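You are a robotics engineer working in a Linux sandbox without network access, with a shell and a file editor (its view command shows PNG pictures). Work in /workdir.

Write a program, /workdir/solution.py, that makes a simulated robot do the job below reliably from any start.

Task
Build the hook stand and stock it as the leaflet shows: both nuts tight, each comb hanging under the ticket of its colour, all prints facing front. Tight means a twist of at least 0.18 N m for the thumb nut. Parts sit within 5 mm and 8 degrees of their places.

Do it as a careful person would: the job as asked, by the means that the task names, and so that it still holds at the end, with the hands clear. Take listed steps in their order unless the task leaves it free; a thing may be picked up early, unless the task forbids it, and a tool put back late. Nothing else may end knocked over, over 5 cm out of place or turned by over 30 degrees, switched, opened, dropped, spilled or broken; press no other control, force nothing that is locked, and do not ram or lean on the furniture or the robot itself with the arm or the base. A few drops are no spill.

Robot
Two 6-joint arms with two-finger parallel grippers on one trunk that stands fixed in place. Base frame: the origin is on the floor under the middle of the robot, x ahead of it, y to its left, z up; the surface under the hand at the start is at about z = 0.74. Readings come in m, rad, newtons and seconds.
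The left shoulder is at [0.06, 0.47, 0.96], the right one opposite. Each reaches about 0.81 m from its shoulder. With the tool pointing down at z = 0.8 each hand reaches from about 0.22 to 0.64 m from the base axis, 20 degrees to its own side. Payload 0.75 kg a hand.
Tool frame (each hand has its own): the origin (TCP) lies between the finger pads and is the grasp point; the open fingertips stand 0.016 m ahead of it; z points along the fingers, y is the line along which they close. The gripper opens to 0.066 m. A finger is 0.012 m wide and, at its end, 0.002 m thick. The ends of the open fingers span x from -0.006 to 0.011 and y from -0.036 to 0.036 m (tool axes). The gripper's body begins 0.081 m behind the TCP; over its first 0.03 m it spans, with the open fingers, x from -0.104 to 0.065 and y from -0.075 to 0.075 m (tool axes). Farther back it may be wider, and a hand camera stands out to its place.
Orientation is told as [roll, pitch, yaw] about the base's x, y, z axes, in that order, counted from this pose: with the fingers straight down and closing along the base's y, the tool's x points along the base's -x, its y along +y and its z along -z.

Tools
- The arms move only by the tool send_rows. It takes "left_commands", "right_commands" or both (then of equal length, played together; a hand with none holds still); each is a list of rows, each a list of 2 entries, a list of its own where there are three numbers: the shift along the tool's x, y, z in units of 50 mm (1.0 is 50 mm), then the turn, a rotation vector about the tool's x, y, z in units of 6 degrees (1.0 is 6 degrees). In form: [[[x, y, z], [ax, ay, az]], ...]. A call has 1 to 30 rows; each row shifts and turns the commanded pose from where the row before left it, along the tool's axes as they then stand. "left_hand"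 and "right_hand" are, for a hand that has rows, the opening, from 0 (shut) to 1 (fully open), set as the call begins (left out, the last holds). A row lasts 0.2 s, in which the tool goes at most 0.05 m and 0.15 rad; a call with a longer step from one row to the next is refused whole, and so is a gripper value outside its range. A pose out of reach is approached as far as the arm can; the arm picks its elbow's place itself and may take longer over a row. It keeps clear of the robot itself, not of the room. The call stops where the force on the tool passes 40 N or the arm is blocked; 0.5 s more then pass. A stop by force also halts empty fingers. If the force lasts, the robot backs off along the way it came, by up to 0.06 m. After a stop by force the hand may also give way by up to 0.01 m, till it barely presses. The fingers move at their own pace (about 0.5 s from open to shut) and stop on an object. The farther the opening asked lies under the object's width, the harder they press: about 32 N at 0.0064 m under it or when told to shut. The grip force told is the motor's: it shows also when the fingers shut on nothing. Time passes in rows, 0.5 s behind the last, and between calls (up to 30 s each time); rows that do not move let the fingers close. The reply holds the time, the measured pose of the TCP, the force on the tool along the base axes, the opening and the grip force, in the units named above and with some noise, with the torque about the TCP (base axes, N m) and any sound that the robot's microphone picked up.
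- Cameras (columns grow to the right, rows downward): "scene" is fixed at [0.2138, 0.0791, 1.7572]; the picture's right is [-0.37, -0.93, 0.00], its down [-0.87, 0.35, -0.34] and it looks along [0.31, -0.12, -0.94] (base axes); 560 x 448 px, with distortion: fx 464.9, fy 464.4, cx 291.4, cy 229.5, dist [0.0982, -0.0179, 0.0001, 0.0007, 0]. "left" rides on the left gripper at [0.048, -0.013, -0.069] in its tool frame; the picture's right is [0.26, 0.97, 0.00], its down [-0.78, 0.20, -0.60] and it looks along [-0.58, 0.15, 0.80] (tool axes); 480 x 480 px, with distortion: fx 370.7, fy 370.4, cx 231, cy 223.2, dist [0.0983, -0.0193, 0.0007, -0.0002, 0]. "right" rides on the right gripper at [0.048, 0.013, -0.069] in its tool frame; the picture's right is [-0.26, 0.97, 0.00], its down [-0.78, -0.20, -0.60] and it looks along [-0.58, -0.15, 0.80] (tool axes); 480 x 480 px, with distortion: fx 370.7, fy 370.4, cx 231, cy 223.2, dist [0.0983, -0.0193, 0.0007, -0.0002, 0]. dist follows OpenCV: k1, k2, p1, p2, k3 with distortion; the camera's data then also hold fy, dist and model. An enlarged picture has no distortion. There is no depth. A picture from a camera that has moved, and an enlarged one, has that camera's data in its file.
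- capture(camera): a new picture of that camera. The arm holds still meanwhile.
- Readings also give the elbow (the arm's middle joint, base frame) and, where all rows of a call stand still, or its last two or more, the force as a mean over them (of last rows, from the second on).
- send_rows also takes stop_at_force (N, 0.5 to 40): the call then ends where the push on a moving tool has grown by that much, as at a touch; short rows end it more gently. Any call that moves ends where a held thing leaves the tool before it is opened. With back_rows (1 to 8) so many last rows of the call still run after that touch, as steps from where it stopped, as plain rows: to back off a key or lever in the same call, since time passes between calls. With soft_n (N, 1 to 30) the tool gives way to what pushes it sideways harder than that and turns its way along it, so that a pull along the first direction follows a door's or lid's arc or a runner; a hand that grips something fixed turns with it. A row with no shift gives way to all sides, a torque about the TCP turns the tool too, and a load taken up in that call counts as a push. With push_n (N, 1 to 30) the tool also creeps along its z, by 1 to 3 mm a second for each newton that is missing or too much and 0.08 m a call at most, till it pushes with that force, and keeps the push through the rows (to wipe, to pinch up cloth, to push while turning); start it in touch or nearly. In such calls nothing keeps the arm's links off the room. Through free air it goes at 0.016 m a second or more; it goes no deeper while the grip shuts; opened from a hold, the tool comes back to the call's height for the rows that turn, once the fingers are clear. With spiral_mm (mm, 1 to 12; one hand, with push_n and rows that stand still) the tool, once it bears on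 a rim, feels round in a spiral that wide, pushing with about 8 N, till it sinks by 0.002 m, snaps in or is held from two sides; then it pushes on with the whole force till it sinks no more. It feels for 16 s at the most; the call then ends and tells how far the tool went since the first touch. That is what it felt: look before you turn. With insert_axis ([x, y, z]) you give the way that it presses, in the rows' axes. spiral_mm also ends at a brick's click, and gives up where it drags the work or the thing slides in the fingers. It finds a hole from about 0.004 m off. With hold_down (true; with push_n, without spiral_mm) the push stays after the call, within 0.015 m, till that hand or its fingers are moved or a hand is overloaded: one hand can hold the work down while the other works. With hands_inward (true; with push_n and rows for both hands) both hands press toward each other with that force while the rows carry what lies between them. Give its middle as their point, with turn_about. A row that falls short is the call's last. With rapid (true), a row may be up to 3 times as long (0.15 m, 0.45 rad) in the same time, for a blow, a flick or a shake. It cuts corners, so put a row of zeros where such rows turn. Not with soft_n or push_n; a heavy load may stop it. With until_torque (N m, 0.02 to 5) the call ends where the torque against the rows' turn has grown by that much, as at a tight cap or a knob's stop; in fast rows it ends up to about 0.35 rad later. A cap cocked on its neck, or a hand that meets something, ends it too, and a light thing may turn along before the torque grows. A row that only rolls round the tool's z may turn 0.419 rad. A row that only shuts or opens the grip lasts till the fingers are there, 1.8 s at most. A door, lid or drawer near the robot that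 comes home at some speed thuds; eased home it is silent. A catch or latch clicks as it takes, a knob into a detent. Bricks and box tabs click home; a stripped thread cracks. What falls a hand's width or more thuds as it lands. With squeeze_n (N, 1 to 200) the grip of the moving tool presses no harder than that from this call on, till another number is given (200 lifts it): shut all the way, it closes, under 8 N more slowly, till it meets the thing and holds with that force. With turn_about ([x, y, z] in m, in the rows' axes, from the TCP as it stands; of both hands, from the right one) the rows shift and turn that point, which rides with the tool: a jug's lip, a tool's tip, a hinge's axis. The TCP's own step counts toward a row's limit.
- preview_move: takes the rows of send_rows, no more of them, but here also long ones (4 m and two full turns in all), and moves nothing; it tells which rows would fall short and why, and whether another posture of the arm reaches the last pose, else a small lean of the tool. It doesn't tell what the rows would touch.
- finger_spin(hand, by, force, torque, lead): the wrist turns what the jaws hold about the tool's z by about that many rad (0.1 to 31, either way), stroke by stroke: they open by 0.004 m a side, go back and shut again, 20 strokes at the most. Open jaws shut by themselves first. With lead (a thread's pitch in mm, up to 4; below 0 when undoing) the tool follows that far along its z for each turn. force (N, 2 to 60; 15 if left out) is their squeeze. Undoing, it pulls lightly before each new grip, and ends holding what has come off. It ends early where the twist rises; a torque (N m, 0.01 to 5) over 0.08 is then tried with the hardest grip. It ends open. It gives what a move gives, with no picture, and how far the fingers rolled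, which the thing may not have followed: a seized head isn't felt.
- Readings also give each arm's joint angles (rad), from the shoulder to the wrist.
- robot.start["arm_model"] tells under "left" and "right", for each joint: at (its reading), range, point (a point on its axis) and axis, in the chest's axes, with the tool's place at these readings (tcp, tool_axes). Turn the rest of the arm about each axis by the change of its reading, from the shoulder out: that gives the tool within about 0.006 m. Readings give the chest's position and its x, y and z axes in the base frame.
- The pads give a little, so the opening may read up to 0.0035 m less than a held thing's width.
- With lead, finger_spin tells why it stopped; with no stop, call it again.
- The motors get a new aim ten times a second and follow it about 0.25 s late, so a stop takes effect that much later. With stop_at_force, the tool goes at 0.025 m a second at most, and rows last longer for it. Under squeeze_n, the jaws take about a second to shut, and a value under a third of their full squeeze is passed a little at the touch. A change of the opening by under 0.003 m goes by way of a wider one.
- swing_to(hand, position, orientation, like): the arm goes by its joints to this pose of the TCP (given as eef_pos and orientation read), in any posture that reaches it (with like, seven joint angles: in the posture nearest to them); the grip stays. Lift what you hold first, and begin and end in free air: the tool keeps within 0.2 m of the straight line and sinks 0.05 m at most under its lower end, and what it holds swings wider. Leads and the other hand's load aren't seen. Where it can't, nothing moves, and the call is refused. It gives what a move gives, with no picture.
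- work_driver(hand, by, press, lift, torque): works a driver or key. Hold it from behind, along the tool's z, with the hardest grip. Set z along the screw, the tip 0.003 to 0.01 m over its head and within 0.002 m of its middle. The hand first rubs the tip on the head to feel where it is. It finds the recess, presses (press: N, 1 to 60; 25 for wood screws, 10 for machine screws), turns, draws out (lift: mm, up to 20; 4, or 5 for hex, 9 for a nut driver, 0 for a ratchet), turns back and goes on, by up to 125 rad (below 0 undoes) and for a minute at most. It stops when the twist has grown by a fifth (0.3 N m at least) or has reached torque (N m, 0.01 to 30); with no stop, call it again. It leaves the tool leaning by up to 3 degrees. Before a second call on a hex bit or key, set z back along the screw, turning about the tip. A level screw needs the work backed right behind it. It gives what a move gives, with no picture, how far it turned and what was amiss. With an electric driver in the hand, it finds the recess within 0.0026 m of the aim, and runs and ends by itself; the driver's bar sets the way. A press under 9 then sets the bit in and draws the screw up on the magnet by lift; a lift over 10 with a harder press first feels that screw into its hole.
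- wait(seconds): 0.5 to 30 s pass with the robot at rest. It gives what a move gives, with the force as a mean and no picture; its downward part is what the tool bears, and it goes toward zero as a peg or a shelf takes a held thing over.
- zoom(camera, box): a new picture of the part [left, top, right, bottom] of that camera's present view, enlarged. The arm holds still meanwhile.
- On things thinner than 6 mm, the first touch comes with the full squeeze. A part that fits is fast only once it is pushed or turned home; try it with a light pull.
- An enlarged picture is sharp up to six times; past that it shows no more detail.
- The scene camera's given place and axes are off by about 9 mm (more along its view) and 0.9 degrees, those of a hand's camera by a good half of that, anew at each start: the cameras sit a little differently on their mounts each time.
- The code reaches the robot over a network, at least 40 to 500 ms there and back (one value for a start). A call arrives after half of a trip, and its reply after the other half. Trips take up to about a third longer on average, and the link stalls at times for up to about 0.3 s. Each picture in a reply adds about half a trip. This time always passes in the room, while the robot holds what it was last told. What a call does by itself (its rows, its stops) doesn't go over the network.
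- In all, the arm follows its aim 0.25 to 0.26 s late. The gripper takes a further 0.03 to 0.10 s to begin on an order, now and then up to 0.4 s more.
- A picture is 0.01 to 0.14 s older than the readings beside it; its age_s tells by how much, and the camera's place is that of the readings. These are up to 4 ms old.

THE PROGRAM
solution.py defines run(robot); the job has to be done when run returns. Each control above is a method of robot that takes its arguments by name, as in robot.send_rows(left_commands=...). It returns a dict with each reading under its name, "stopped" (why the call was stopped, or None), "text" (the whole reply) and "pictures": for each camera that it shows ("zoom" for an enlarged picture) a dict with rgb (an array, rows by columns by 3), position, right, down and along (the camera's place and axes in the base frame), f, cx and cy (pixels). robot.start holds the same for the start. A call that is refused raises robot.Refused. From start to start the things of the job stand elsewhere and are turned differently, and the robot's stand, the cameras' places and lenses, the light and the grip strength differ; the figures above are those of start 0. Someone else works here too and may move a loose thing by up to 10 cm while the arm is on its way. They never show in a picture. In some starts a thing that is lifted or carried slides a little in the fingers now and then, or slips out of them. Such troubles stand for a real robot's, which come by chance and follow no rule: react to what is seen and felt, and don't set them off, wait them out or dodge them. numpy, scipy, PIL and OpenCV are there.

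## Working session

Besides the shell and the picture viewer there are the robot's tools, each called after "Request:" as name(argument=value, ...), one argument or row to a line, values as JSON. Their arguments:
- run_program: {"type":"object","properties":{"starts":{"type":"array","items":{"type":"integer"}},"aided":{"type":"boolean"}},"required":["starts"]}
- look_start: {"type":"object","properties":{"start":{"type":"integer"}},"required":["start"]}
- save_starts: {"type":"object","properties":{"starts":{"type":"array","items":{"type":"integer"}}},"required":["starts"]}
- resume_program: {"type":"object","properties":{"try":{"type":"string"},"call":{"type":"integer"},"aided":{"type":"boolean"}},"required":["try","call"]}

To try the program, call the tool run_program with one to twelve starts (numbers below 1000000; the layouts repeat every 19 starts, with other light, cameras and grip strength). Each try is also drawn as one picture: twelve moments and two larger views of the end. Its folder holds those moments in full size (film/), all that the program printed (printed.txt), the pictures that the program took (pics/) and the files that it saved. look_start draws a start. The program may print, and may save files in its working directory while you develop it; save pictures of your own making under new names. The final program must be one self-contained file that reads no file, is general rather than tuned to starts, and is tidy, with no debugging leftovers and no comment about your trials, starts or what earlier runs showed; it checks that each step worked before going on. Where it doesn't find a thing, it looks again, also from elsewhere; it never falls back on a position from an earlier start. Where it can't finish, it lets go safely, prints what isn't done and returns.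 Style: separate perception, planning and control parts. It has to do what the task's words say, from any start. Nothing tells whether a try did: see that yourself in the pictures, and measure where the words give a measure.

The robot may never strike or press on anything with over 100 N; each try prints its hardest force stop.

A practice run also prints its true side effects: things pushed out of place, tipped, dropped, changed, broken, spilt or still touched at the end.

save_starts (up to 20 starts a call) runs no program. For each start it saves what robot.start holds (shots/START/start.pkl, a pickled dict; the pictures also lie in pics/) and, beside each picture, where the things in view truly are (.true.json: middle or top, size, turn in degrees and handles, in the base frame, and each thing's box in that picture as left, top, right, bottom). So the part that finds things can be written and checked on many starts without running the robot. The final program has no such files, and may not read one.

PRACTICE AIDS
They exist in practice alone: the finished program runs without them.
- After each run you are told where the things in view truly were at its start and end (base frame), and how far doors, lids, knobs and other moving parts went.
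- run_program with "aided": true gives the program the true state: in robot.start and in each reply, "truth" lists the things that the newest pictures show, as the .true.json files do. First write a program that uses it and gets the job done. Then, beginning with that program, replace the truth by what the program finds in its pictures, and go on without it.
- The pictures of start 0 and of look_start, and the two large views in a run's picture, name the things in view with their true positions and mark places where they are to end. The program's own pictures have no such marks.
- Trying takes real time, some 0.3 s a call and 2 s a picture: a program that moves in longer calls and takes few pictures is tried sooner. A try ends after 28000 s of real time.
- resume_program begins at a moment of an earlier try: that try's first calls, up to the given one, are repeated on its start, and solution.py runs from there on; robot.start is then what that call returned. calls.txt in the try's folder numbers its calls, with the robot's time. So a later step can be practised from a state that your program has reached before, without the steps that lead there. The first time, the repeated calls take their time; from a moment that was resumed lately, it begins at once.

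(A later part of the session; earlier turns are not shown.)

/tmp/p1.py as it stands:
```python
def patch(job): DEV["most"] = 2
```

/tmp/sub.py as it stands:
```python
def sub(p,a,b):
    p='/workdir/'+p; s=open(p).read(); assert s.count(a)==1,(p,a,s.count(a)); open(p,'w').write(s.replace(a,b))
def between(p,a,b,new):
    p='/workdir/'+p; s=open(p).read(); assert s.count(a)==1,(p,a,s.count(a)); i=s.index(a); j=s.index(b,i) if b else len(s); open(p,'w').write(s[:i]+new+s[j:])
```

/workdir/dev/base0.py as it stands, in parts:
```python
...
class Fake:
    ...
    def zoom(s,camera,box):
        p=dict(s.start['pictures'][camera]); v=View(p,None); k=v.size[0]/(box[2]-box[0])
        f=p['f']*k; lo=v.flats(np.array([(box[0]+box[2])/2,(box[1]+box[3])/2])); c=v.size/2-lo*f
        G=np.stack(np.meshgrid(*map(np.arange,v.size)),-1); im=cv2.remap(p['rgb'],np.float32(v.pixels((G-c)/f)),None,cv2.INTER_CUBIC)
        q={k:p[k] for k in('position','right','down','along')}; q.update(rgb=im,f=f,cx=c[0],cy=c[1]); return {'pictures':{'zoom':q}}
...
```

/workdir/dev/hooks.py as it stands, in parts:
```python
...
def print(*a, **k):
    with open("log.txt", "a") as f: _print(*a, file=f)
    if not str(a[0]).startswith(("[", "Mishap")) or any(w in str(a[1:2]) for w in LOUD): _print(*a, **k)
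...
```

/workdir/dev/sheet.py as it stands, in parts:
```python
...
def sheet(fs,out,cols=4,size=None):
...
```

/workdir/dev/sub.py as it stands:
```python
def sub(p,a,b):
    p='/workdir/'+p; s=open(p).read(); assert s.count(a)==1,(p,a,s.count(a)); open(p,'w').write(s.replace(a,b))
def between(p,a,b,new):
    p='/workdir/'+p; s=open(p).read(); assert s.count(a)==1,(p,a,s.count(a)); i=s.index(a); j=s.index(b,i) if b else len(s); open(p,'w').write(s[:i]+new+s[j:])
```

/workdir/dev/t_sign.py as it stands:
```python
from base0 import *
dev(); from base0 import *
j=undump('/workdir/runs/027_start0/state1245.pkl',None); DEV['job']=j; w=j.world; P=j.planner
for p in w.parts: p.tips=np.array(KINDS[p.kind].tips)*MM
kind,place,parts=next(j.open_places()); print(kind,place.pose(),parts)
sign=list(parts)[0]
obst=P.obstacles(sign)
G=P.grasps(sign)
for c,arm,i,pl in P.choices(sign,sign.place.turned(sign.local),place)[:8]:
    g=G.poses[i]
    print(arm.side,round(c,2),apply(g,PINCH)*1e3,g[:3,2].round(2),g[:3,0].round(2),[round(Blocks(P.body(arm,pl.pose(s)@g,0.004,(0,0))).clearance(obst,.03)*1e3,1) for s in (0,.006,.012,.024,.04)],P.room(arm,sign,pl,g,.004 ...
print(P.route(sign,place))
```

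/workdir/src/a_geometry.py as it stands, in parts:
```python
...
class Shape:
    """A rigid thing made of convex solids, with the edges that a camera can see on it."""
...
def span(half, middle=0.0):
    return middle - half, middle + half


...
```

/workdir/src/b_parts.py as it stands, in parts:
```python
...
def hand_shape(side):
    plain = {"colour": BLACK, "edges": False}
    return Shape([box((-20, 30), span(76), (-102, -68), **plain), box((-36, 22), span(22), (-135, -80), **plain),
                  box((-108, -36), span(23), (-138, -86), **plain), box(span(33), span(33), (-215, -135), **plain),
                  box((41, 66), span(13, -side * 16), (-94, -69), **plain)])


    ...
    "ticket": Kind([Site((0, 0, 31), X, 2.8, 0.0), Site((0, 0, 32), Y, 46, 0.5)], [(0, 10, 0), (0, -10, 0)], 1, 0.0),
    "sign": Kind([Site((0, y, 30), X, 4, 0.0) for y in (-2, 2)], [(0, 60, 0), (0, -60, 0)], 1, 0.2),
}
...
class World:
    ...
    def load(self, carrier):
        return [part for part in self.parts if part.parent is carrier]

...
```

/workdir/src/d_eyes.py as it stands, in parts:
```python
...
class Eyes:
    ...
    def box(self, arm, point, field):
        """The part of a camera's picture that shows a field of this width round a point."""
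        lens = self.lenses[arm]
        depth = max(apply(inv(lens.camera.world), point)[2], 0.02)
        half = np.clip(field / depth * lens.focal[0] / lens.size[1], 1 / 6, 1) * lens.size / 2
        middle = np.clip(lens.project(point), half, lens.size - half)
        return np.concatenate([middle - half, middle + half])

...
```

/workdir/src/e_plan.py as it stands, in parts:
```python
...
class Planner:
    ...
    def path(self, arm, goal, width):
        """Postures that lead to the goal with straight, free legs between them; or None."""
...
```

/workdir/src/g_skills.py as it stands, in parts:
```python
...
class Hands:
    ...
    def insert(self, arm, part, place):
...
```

View /workdir/pics/a.png

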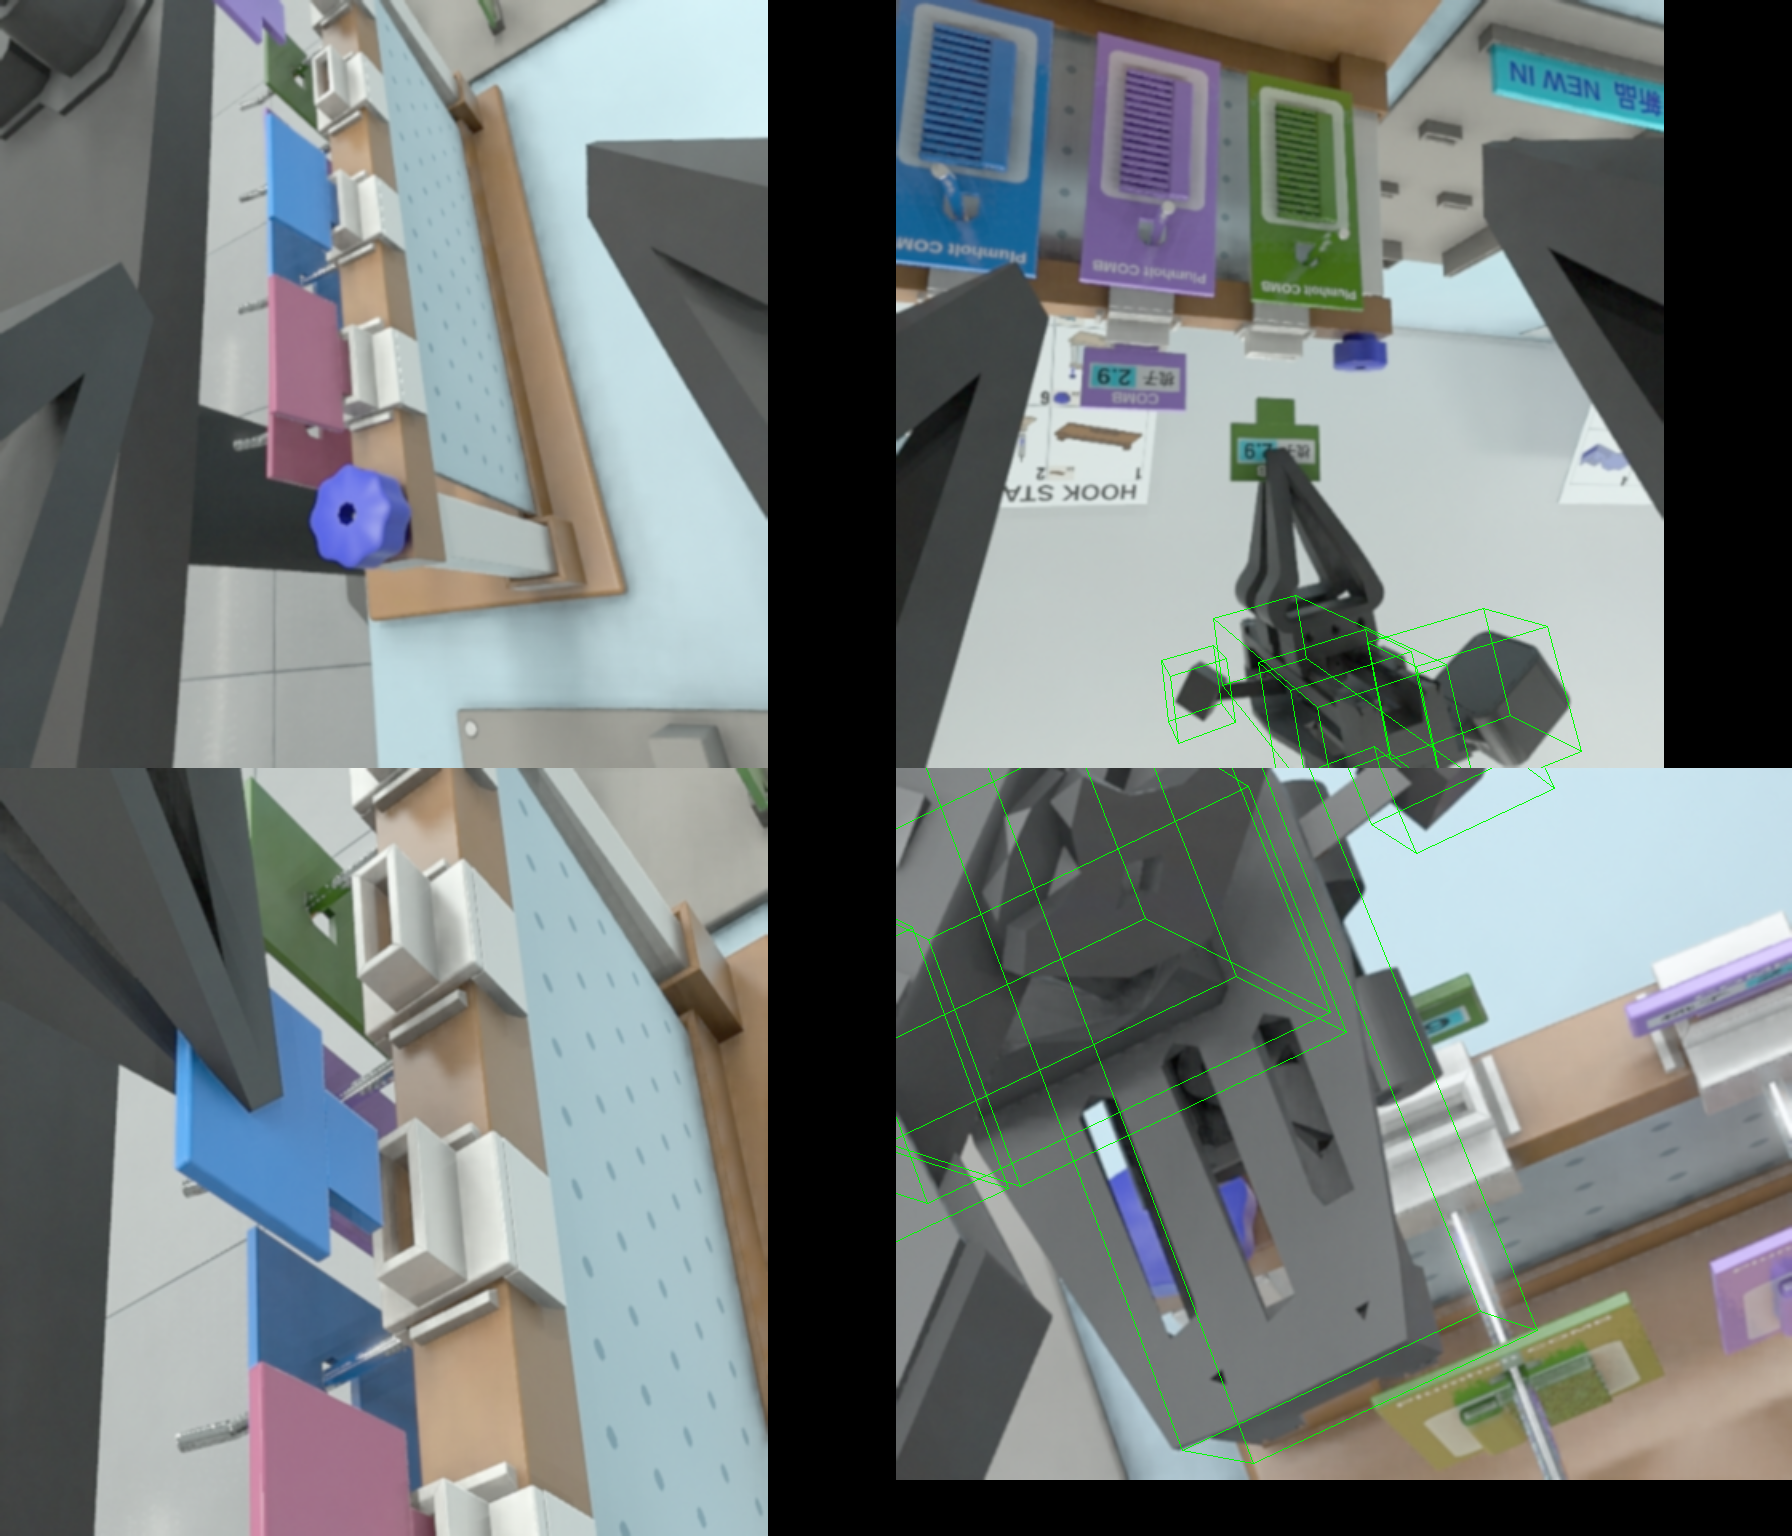

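```bash
cd /workdir && python3 - <<'E'
import sys; sys.path.insert(0,'dev')
from sub import *
sub('src/b_parts.py','''    return Shape([box((-20, 30), span(76), (-102, -68), **plain), box((-36, 22), span(22), (-135, -80), **plain),
                  box((-108, -36), span(23), (-138, -86), **plain), box(span(33), span(33), (-215, -135), **plain),
                  box((41, 66), span(13, -side * 16), (-94, -69), **plain)])''','''    return Shape([box((-21, 20), span(76), (-102, -68), **plain), box((-30, 30), span(42), (-102, -68), **plain),
                  box((-36, 22), span(22), (-135, -80), **plain), box((-108, -36), span(23), (-138, -86), **plain),
                  box(span(33), span(33), (-215, -135), **plain), box((41, 66), span(13, -side * 16), (-94, -69), **plain)])''')
sub('src/b_parts.py','for y in (-2, 2)]','for y in (-4, 4)]')
E
./mk.sh 027_start0:1245 none /tmp/p1.py; cd dev && python3 t_sign.py | cut -c1-220 | head -16
```

```text
sign [[ 0.97 -0.01 -0.25  0.32]
 [ 0.01  1.   -0.   -0.  ]
 [ 0.25 -0.    0.97  0.76]
 [ 0.    0.    0.    1.  ]] {<sol.Part object at 0x7f835446fac0>: 0.0}
left 0.08 [ 0. -4. 30.] [ 0.  0. -1.] [-0.  1.  0.] [np.float64(2.7), np.float64(2.7), np.float64(2.7), np.float64(6.7), np.float64(19.3)] (inf, 0.0)
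left 0.08 [ 0.  4. 30.] [ 0.  0. -1.] [-0.  1.  0.] [np.float64(10.7), np.float64(9.3), np.float64(8.3), np.float64(11.0), np.float64(19.3)] (np.float64(0.9854331034984716), 0.022000000000000002)
left 0.1 [ 0. -4. 30.] [ 0.   -0.17 -0.98] [ 0.    0.98 -0.17] [np.float64(3.7), np.float64(4.7), np.float64(5.7), np.float64(7.8), np.float64(15.2)] (inf, 0.0)
left 0.1 [ 0.  4. 30.] [ 0.   -0.17 -0.98] [ 0.    0.98 -0.17] [np.float64(-4.2), np.float64(-3.1), np.float64(-2.1), np.float64(2.5), np.float64(15.2)] (inf, 0.0)
left 0.28 [ 0.  4. 30.] [ 0.    0.17 -0.98] [-0.    0.98  0.17] [np.float64(-6.3), np.float64(-5.3), np.float64(-4.3), np.float64(1.3), np.float64(13.9)] (inf, 0.0)
left 0.44 [ 0. -4. 30.] [ 0.    0.17 -0.98] [-0.    0.98  0.17] [np.float64(-14.2), np.float64(-13.2), np.float64(-9.0), np.float64(2.4), np.float64(14.9)] (inf, 0.0)
left 0.62 [ 0. -4. 30.] [ 0.   -0.34 -0.94] [ 0.    0.94 -0.34] [np.float64(-14.1), np.float64(-12.1), np.float64(-10.1), np.float64(-3.1), np.float64(8.8)] (inf, 0.0)
left 0.65 [ 0. -4. 30.] [ 0.   -0.34 -0.94] [ 0.   -0.94  0.34] [np.float64(-20.4), np.float64(-19.5), np.float64(-14.1), np.float64(-3.1), np.float64(8.7)] (inf, 0.0)
[0 0s 0r]  route sign 2.36 0.2s
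Move(cost=np.float64(2.3595072884186696), part=<sol.Part object at 0x7f835446fac0>, arm=<sol.Arm object at 0x7f83545f9be0>, grasp=array([[ 0.  , -1.  ,  0.  ,  0.  ],
       [-1.  , -0.  ,  0.  , -0.  ],
       [ 0.  , -0.  , -1.  ,  0.04],
```

Request:
resume_program(
  try="027_start0",
  call=1245,
  aided=true,
)

```text
start 0: the program ran to its end; ended at 2270 s after 222 calls; force stops 0; side effects: none; picture: runs/028_start0/film.png
truly, at the start (base frame, m): hook stand base middle [0.577, -0.004, 0.762], turned -97.0 degrees; upright middle [0.655, 0.245, 0.829], turned -90.0 degrees; upright middle [0.655, 0.305, 0.829], turned -90.0 degrees; dotted back panel middle [0.52, 0.38, 0.812], turned 0.0 degrees; hook bar middle [0.438, -0.027, 0.751], turned -88.0 degrees; display hook middle [0.434, -0.233, 0.779], turned -90.0 degrees; green comb middle [0.647, -0.335, 0.801], turned -90.0 degrees; green ticket middle [0.465, 0.24, 0.766], turned -90.0 degrees; display hook middle [0.434, -0.285, 0.779], turned -90.0 degrees; pink comb middle [0.567, -0.255, 0.801], turned -90.0 degrees; pink ticket middle [0.545, 0.24, 0.766], turned -90.0 degrees; display hook middle [0.434, -0.337, 0.779], turned -90.0 degrees; orange comb middle [0.647, -0.255, 0.801], turned -90.0 degrees; orange ticket middle [0.465, 0.31, 0.766], turned -90.0 degrees; display hook middle [0.434, -0.389, 0.779], turned -90.0 degrees; purple comb middle [0.567, -0.335, 0.801], turned -90.0 degrees
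truly, at the end (base frame, m): hook stand base middle [0.386, 0.004, 0.762], turned -90.0 degrees; upright middle [0.43, -0.146, 0.837], turned 179.0 degrees; upright middle [0.428, 0.154, 0.837], turned 179.0 degrees; dotted back panel middle [0.432, 0.004, 0.82], turned -90.0 degrees; hook bar middle [0.43, 0.006, 0.9], turned -90.0 degrees; display hook middle [0.394, -0.098, 0.902], turned -90.0 degrees; green comb middle [0.384, 0.107, 0.855], turned -89.0 degrees; green ticket middle [0.426, 0.106, 0.933], turned -90.0 degrees; display hook middle [0.394, -0.029, 0.902], turned -90.0 degrees; pink comb middle [0.385, 0.039, 0.855], turned -90.0 degrees; pink ticket middle [0.427, 0.039, 0.933], turned -90.0 degrees; display hook middle [0.393, 0.106, 0.902], turned -90.0 degrees; orange comb middle [0.387, -0.029, 0.855], turned -89.0 degrees; orange ticket middle [0.427, -0.029, 0.933], turned -90.0 degrees; display hook middle [0.393, 0.039, 0.902], turned -90.0 degrees; purple comb middle [0.384, -0.097, 0.855], turned -90.0 degrees
[1394 2139s 864r] TROUBLE Trouble('no upright can be brought to its place') ['work:2587', 'stepping:2839', 'advance:2566', 'fill:2538']
[1431 2205s 937r] TROUBLE Trouble('no upright can be brought to its place') ['work:2587', 'stepping:2839', 'advance:2566', 'fill:2538']
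[1467 2269s 1002r] TROUBLE Trouble('no upright can be brought to its place') ['work:2587', 'stepping:2839', 'advance:2566', 'fill:2538']
real 1002 cpu 83
```

```bash
cd /workdir && cut -c1-260 runs/028_start0/log.txt | head -70
```

```text
[1245 1869s 535r]  route sign 2.36 0.5s
[1245 1869s 535r] CARRY sign left cost 2.36 width 4 open [22. 22.] from [380.6 271.4 746.    0.4   0. ] to [321.7  -0.1 757.2   0.6  14.6] depth 6 z [  0.  -0. -10.] [ 2.5  0.  -9.7] xz 0.0 strain 0.00 0.71
[1245 1869s 535r]   path left 2 0.2s
[1248 1874s 541r]  look1 x1.0 000_left:0.81/335 | sign:0.99/85 | left hand [ 1.8 -1.9  1.8  0.1  0.2  0.8]; sign [ 0.5 -0.4  0.  -0.4  1.7  0.7] 0.2s
[1250 1877s 543r]    step err [ 0.8 -0.1  0.9] 0.3d lag [ 11.3   7.6 -17.4  17.3  11.1  44.2] F [-0.2 -0.7  4.1] 
[1251 1878s 543r]    step err [ 2.  -0.2  0.5] 0.3d lag [ 9.7  4.4 -9.2 16.1  6.3 44. ] F [ 2.7 -1.4  4.9] 
[1252 1878s 545r]  look2 x1.0 001_left:0.73/365 | sign:0.63/115 | left hand [-1.2  0.   0.2 -0.   0.3 -0.6]; sign [-0.5  0.   0.   0.3 -1.1 -0.6] 0.2s
[1253 1879s 546r]    step err [0.5 0.8 0.2] 0.2d lag [ 7.1  5.2 -9.8 16.2  6.7 37.1] F [ 2.3 -0.3  3.6] 
[1254 1880s 547r]    step err [-0.4 -0.  -0.8] 0.2d lag [  8.    4.2 -11.6  15.4   9.6  39. ] F [ 2.9 -1.   4.4] 
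[1255 1881s 547r]    step err [-1.   0.2 -0.4] 0.3d lag [  9.6   2.8 -11.1  13.7   5.1  41.9] F [-5.7  3.4  4.2] 
[1256 1882s 548r]   width 0.0 -> 2.7 force 31.6
[1257 1884s 551r]   path left None 0.0s
[1257 1884s 551r]   path right 1 0.1s
[1258 1889s 556r]   path left 3 0.4s
[1261 1895s 563r]   lookout [-130.  -225.   156.4] 0.9s
[1261 1895s 563r]   path right 1 0.1s
[1268 1900s 582r]  look3 x1.0 002_zoom:0.47/289 003_zoom:0.50/339 004_zoom:0.79/593 005_zoom:0.66/430 006_right:0.67/696 007_left:0.42/132 | sign:0.80/435 base:0.68/1112 | left hand [ 0.4  0.3  0.2 -0.   0.3  0.2]; right hand [ 0.6  0.1 -1.7  0.1 -0.4  0.1]; s
[1268 1900s 582r]   watch: s 32.0 off [4.9 0.8 4.7 7.6 0.9 2.4] turn 2.4 spread [2.  4.2 2.5 1.  1.4 0.9]
[1269 1906s 586r]    step err [-0.7 -2.5  1.4] 0.3d lag [ -7.9 -37.2  56.7  -8.3 -33.2  30.9] F [ 1.6 -4.9  3.4] s 28.0 off [ 0.2 -2.4 -0.2 -0.  -2.4  0.2]
[1270 1907s 587r]    step err [-0.1 -1.5  2.5] 0.6d lag [ -7.4 -32.7  57.3  -6.2 -31.8  33.5] F [ 0.8 -3.1  3.4] s 21.8 off [ 1.  -1.5 -0.2  1.1 -1.5  1.1]
[1271 1908s 588r]    step err [-0.8  1.9 -1.8] 0.2d lag [ -7.9 -31.4  48.4  -5.7 -27.9  33. ] F [-6.4 14.3  1.3] s 13.8 off [-1.4  1.9 -0.6 -1.4  1.9 -1. ]
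[1272 1909s 589r]    step err [-0.2 -0.7 -0. ] 0.2d lag [ -7.  -33.   51.4  -5.6 -29.2  33.3] F [-6.2 13.9  1.6] s 11.8 off [-0.2 -0.7  0.3 -0.3 -0.7 -0.1]
[1273 1910s 590r]    step err [ 0.4 -1.6  1.4] 0.2d lag [ -6.9 -32.   54.4  -4.6 -27.9  32.4] F [ 0.8 -3.4  4. ] s 11.3 off [ 0.5 -1.8 -0.1  0.3 -1.8  0.2]
[1278 1910s 599r]  look4 x1.0 008_zoom:0.44/286 009_zoom:0.50/344 010_zoom:0.68/441 011_zoom:0.58/427 012_left:0.54/151 | sign:0.71/359 base:0.57/883 | left hand [ 0.2 -0.3  0.6 -0.   0.2  0.2]; right hand [ 1.3 -0.1 -1.2  0.1  0.   0.2]; sign [ 0.5 -0.2  0.1 
[1278 1910s 599r]   watch: s 10.8 off [ 1.2 -2.1 -0.1  0.9 -2.1 -0. ] turn 0.2 spread [1.8 3.4 2.5 1.2 1.8 0.8]
[1279 1915s 603r]    step err [ 0.9 -0.6  0.4] 0.3d lag [ -7.3 -37.   65.6  -4.8 -37.3  28.8] F [ 4.2 -8.8 -1.9] s 10.3 off [ 1.2 -0.6  0.1  0.7 -0.6 -0.3]
[1280 1916s 604r]    step err [-0.3  1.2 -1.3] 0.4d lag [ -8.3 -37.   61.2  -3.9 -35.3  28.1] F [  4.6 -11.7  -2.5] s 8.0 off [ 0.2  1.   0.3 -0.2  1.  -0.4]
[1281 1917s 605r]    step err [ 0.1  0.4 -0.3] 0.2d lag [ -9.1 -35.8  57.7  -3.8 -31.9  31.3] F [-5.3 12.4  1.9] s 6.8 off [ 0.1  0.7  0.1  0.1  0.7 -0.3]
[1282 1918s 606r]    step err [-1.5  1.7 -7.9] 1.0d lag [ -7.3 -50.5  57.3  -5.5 -29.3  31.5] F [  5.3 -10.5  -4.9] s 14.3 off [-4.3  1.8 -1.6 -4.7  1.8 -3.5]
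[1283 1919s 608r]    step err [-2.3  0.9 -0.2] 0.5d lag [ -6.  -50.1  57.3   0.5 -36.9  27.4] F [-3.4  7.3 -0.1] s 12.8 off [-1.9  0.9 -0.6 -2.   0.9 -1.3]
[1284 1920s 609r]    step err [ 1.2 -1.3  2.6] 0.5d lag [ -5.  -45.7  56.8  -5.3 -33.4  29. ] F [ 3.4 -7.2  1.5] s 12.0 off [ 1.4 -1.3  0.2  1.1 -1.3  0.8]
[1285 1921s 610r]    step err [ 1.  -0.9  0.9] 0.5d lag [ -6.2 -43.6  55.6  -5.5 -27.6  33.7] F [-4.6  9.3  0.2] s 11.8 off [ 0.7 -0.9 -0.3  1.2 -0.9  0.5]
[1286 1922s 611r]    step err [ 0.5 -0.3  2.4] 0.1d lag [ -7.7 -40.3  58.6  -1.9 -32.3  28.3] F [-5.  11.5  0.6] s 12.8 off [ 1.2 -0.6  0.5  1.1 -0.6  0.6]
[1287 1923s 612r]    step err [-0.1 -0.5  0.1] 0.2d lag [ -7.4 -40.   58.3  -1.3 -30.4  28. ] F [ 2.3 -4.7  2.2] s 12.0 off [ 0.3 -0.7 -0.2  0.1 -0.7  0.2]
[1288 1924s 613r]    step err [ 0.   0.8 -4.2] 0.3d lag [ -8.2 -48.6  59.6  -1.2 -28.7  27.2] F [  6.8 -13.6  -5.7] s 16.8 off [-1.6  0.6 -0.9 -1.8  0.6 -1.1]
[1289 1925s 614r]    step err [-1.9  2.   0.9] 0.4d lag [ -6.2 -41.9  50.4  -2.  -31.2  32. ] F [-4.5 10.  -0.5] s 16.5 off [-1.1  2.  -0.2 -1.1  2.  -0.9]
[1290 1926s 615r]    step err [ 0.5 -1.8  4.8] 0.3d lag [ -6.1 -32.   48.6  -1.  -28.4  30.2] F [-6.1 13.7  0.5] s 16.0 off [ 2.5 -1.8  1.   2.3 -1.8  1.5]
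[1291 1927s 616r]    step err [ 2.1 -1.3  2.7] 0.5d lag [ -7.4 -30.8  55.5  -3.4 -31.4  31.9] F [ 0.2 -0.2  2.8] s 12.0 off [ 2.  -1.3  0.1  2.2 -1.3  1.1]
[1292 1928s 617r]    step err [ 0.2  0.4 -0.7] 0.1d lag [ -7.7 -32.7  56.4  -4.4 -32.2  33.1] F [1.  2.8 2.6] s 10.3 off [ 0.1  0.3  0.1  0.3  0.4 -0.1]
[1293 1929s 618r]    step err [-0.8  1.8 -1.9] 0.6d lag [ -7.1 -35.7  55.6  -5.4 -37.3  31.2] F [-2.3  7.   3. ] s 5.5 off [-0.7  1.9  0.5 -0.8  2.  -0.8]
[1294 1930s 619r]    step err [ 0.3 -1.2  2.7] 0.2d lag [ -6.2 -32.3  58.9  -6.1 -40.3  31.6] F [ 0.  -0.6  3.1] s 5.3 off [ 0.3 -1.2 -0.2  0.3 -1.2  0.2]
[1295 1931s 621r]    step err [ 1.  -0.8  2.1] 0.3d lag [ -6.4 -31.7  65.   -7.3 -45.6  28.8] F [ 0.6 -1.9  8.4] s 4.3 off [ 1.2 -1.2 -0.1  1.  -1.2  0.3]
[1296 1932s 622r]    step err [0.6 0.8 1.5] 0.4d lag [ -8.1 -26.1  59.6  -7.6 -43.1  34.3] F [ 0.3 -0.5 10. ] s 2.8 off [ 1.5 -0.5 -0.3  2.  -0.5  0.5]
[1297 1933s 624r]    step err [0.2 0.2 2.5] 0.1d lag [ -8.5 -21.6  60.5  -6.9 -48.6  34.4] F [-2.4  4.1 12. ] s 2.3 off [ 1.6 -0.3 -0.3  2.3 -0.3  0.5]
[1298 1934s 625r]    step err [-0.   0.2  2.5] 0.1d lag [ -7.7 -17.   60.6  -8.8 -53.9  36. ] F [-5.1 10.5 16.3] s 1.8 off [ 1.6 -0.  -0.2  2.4  0.   0.4]
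[1299 1935s 627r]    step err [0.1 0.5 1.7] 0.1d lag [ -8.1 -13.4  59.9  -8.7 -57.8  34.8] F [-5.2  7.8 18.1] s 0.5 off [ 1.7  0.5 -0.2  2.5  0.6  0.3]
[1300 1936s 628r]    step err [0.2 0.1 2.7] 0.0d lag [ -8.4  -8.6  60.6  -7.8 -63.1  32.9] F [-5.9  9.3 21.3] s 0.3 off [ 1.9  0.6 -0.3  2.7  0.7  0.3]
[1302 1939s 633r]   width 22.0 -> 21.8 force 0.0
[1307 1941s 641r]  look5 x1.0 013_zoom:0.45/264 014_left:0.60/351 015_zoom:0.56/428 016_zoom:0.58/340 | sign:0.95/287 | left hand [ 0.2 -1.   0.5  0.1 -0.2 -0.2]; right hand [ 0.6  0.4 -1.  -0.  -0.1  0. ]; sign [ 0.5  0.1 -0.   0.2 -3.5 -0. ]; base [-0.2 -0.2
[1307 1941s 641r]  done; misfit [ 5.  10.5] True
[1307 1941s 641r] CHECKPOINT 1307 
[1307 1941s 641r]   path left 2 0.3s
[1309 1950s 647r]   path right 1 0.1s
[1313 1954s 654r]   absent upright
[1313 1954s 654r]   absent panel
[1313 1954s 659r]  search6 upright 0.47 [724.9 103.5 749.9 -81.6  90.7] 3.3s
[1313 1954s 659r]   path left 1 0.2s
[1315 1966s 668r]  look7 x1.0 020_left:1.00/11 |  | left hand [ 0.4  0.4 -0.4  0.1 -0.1  0.1] 0.1s
[1315 1966s 668r]  search8 upright 0.0 0.0 0.5s
[1315 1966s 668r]   path right 1 0.2s
[1317 1972s 673r]  look9 x1.0 021_right:1.00/44 |  | right hand [-0.  -0.4 -0.5 -0.1  0.1 -0. ] 0.1s
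[1317 1972s 674r]  search10 upright 0.0 0.0 0.2s
[1317 1972s 674r]   path right 1 0.2s
[1319 1977s 678r]  look11 x1.0 022_right:0.85/250 |  | right hand [ 0.3  0.3 -0.1 -0.   0.   0. ] 0.1s
[1319 1977s 679r]  search12 upright 0.0 0.0 0.5s
[1319 1977s 679r]   path right 1 0.1s
[1321 1981s 683r]  look13 x1.0 023_right:0.90/250 |  | right hand [-0.2  0.1 -0.7  0.  -0.  -0. ] 0.1s
[1321 1981s 683r]  search14 upright 0.0 0.0 0.2s
[1321 1981s 683r]   path right 1 0.1s
[1323 1984s 688r]  look15 x1.0 024_right:0.67/589 |  | right hand [ 0.7 -2.3 -0.1  0.3  0.   0.1]; base [ 0.1 -0.  -0.2  0.1  0.   0.1] 0.6s
```

```bash
cd /workdir && ls runs/028_start0 runs/028_start0/film | head -40; python3 -c "
import json;d=json.load(open('shots/0/pics/000_scene.true.json'));print(d.keys());print([t for t in d['things'] if 'comb' in str(t)][0]);print({k:v for k,v in d.items() if k!='things'})"
```

```text
runs/028_start0:
calls.txt
film
film.png
log.txt
look001.pkl
look002.pkl
look003.pkl
look004.pkl
look005.pkl
look006.pkl
look007.pkl
look008.pkl
look009.pkl
look010.pkl
look011.pkl
look012.pkl
look013.pkl
look014.pkl
look015.pkl
look016.pkl
look017.pkl
look018.pkl
look019.pkl
look020.pkl
look021.pkl
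look022.pkl
look023.pkl
look024.pkl
look025.pkl
look026.pkl
look027.pkl
look028.pkl
look029.pkl
look030.pkl
look031.pkl
look032.pkl
look033.pkl
look034.pkl
look035.pkl
dict_keys(['time_s', 'things'])
{'name': 'green comb', 'centre': [0.647, -0.335, 0.801], 'size': [0.052, 0.006, 0.11], 'yaw': -90.0, 'tilt': 2, 'foot_top_z': [0.746, 0.856], 'box': [375, 125, 405, 154]}
{'time_s': 0.0}
```

View /workdir/runs/028_start0/film.png

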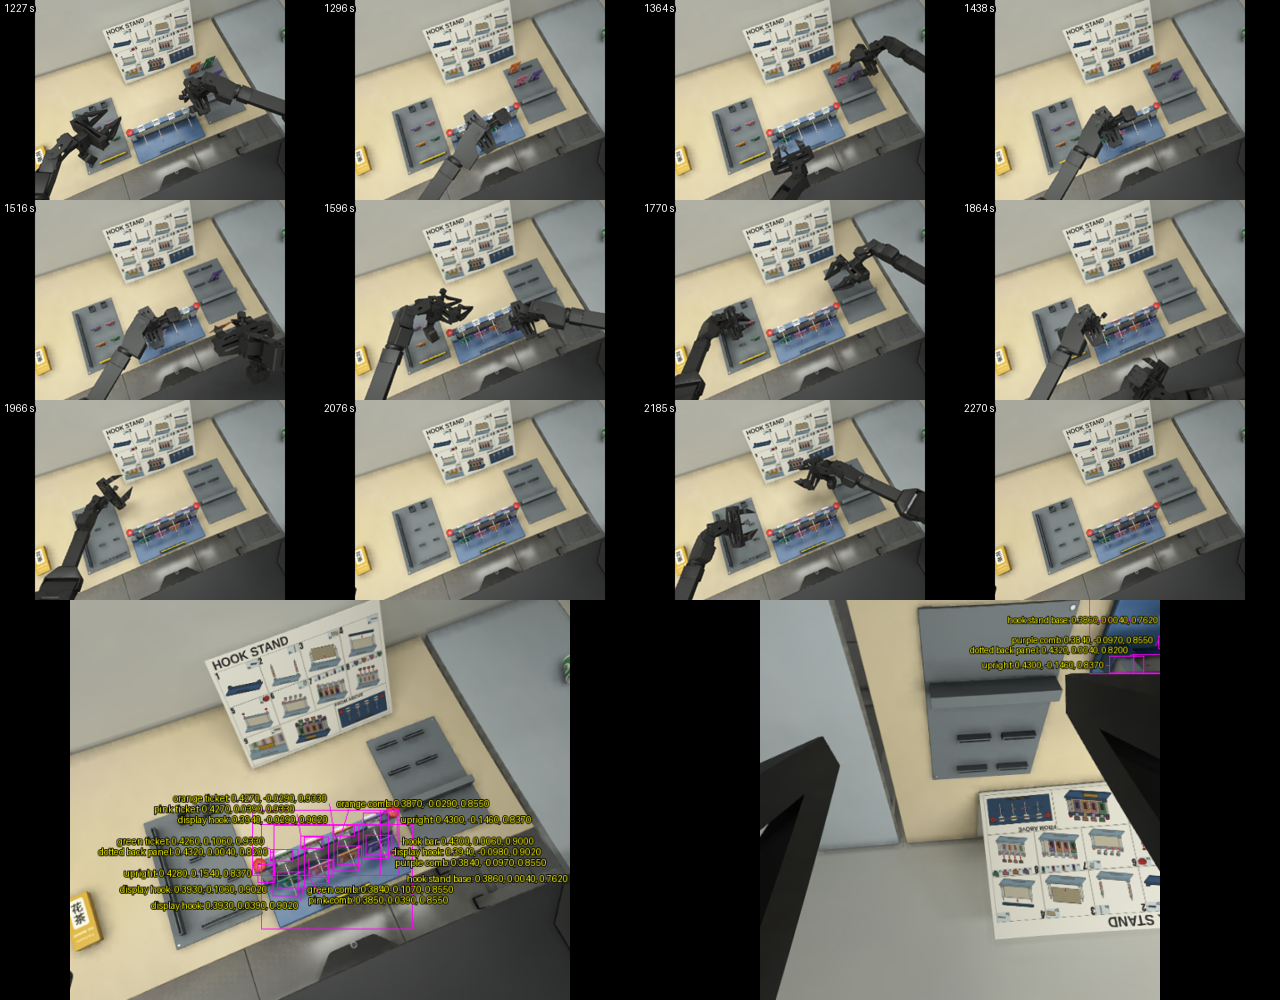

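```bash
cd /workdir && ls pics | head -50; ls runs | head -40; ls runs/002*/pics runs/003*/pics | head -60
```

```text
a.png
b.png
leaf.png
m0.png
m1.png
002_start0
003_start0
004_start0
005_start0
006_start0
007_start0
008_start1
008_start13
008_start8
009_start8
010_start1
010_start8
011_start1
011_start10
011_start14
011_start15
011_start16
011_start3
011_start5
011_start7
012_start0
012_start1
013_start0
014_start0
015_start0
016_start0
017_start0
017_start14
018_start0
018_start14
019_start0
020_start0
021_start0
022_start0
023_start0
024_start0
025_start0
026_start0
027_start0
028_start0
runs/002_start0/pics:
000_left.json
000_left.png
000_right.json
000_right.png
000_scene.json
000_scene.png

runs/003_start0/pics:
000_left.json
000_left.png
000_right.json
000_right.png
000_scene.json
000_scene.png
002_scene.json
002_scene.png
003_zoom.json
003_zoom.png
004_zoom.json
004_zoom.png
005_zoom.json
005_zoom.png
006_zoom.json
006_zoom.png
007_zoom.json
007_zoom.png
008_zoom.json
008_zoom.png
009_zoom.json
009_zoom.png
010_zoom.json
010_zoom.png
011_zoom.json
011_zoom.png
012_zoom.json
012_zoom.png
013_zoom.json
013_zoom.png
014_zoom.json
014_zoom.png
015_zoom.json
015_zoom.png
016_zoom.json
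016_zoom.png
018_zoom.json
018_zoom.png
```

```bash
cd /workdir && python3 - <<'E'
import sys; sys.path.insert(0,'dev')
import cv2,glob
from sheet import sheet
fs=sorted(glob.glob('runs/003_start0/pics/*zoom.png'))
ims=[cv2.putText(cv2.resize(cv2.imread(f),(280,224)),f[-12:-9],(5,20),0,.7,(0,0,255),2) for f in fs]
sheet(ims,'pics/a.png',5)
E
cat dev/sheet.py
```

```text
import cv2,glob,sys,numpy as np,os
def sheet(fs,out,cols=4,size=None):
    ims=[]
    for f in fs:
        i=cv2.imread(f) if isinstance(f,str) else f
        if size: i=cv2.resize(i,(int(i.shape[1]*size/i.shape[0]),size),interpolation=cv2.INTER_AREA)
        if isinstance(f,str): cv2.putText(i,os.path.basename(f)[:-4],(3,14),0,0.5,(0,255,255),1)
        ims.append(i)
    H=max(i.shape[0] for i in ims); W=max(i.shape[1] for i in ims)
    rows=(len(ims)+cols-1)//cols
    M=np.zeros((rows*H,min(cols,len(ims))*W,3),np.uint8)
    for k,i in enumerate(ims): M[k//cols*H:k//cols*H+i.shape[0],k%cols*W:k%cols*W+i.shape[1]]=i
    cv2.imwrite(out,M)
if __name__=='__main__':
    sheet(sys.argv[3:],'/workdir/pics/a.png',int(sys.argv[1]),int(sys.argv[2]))
```

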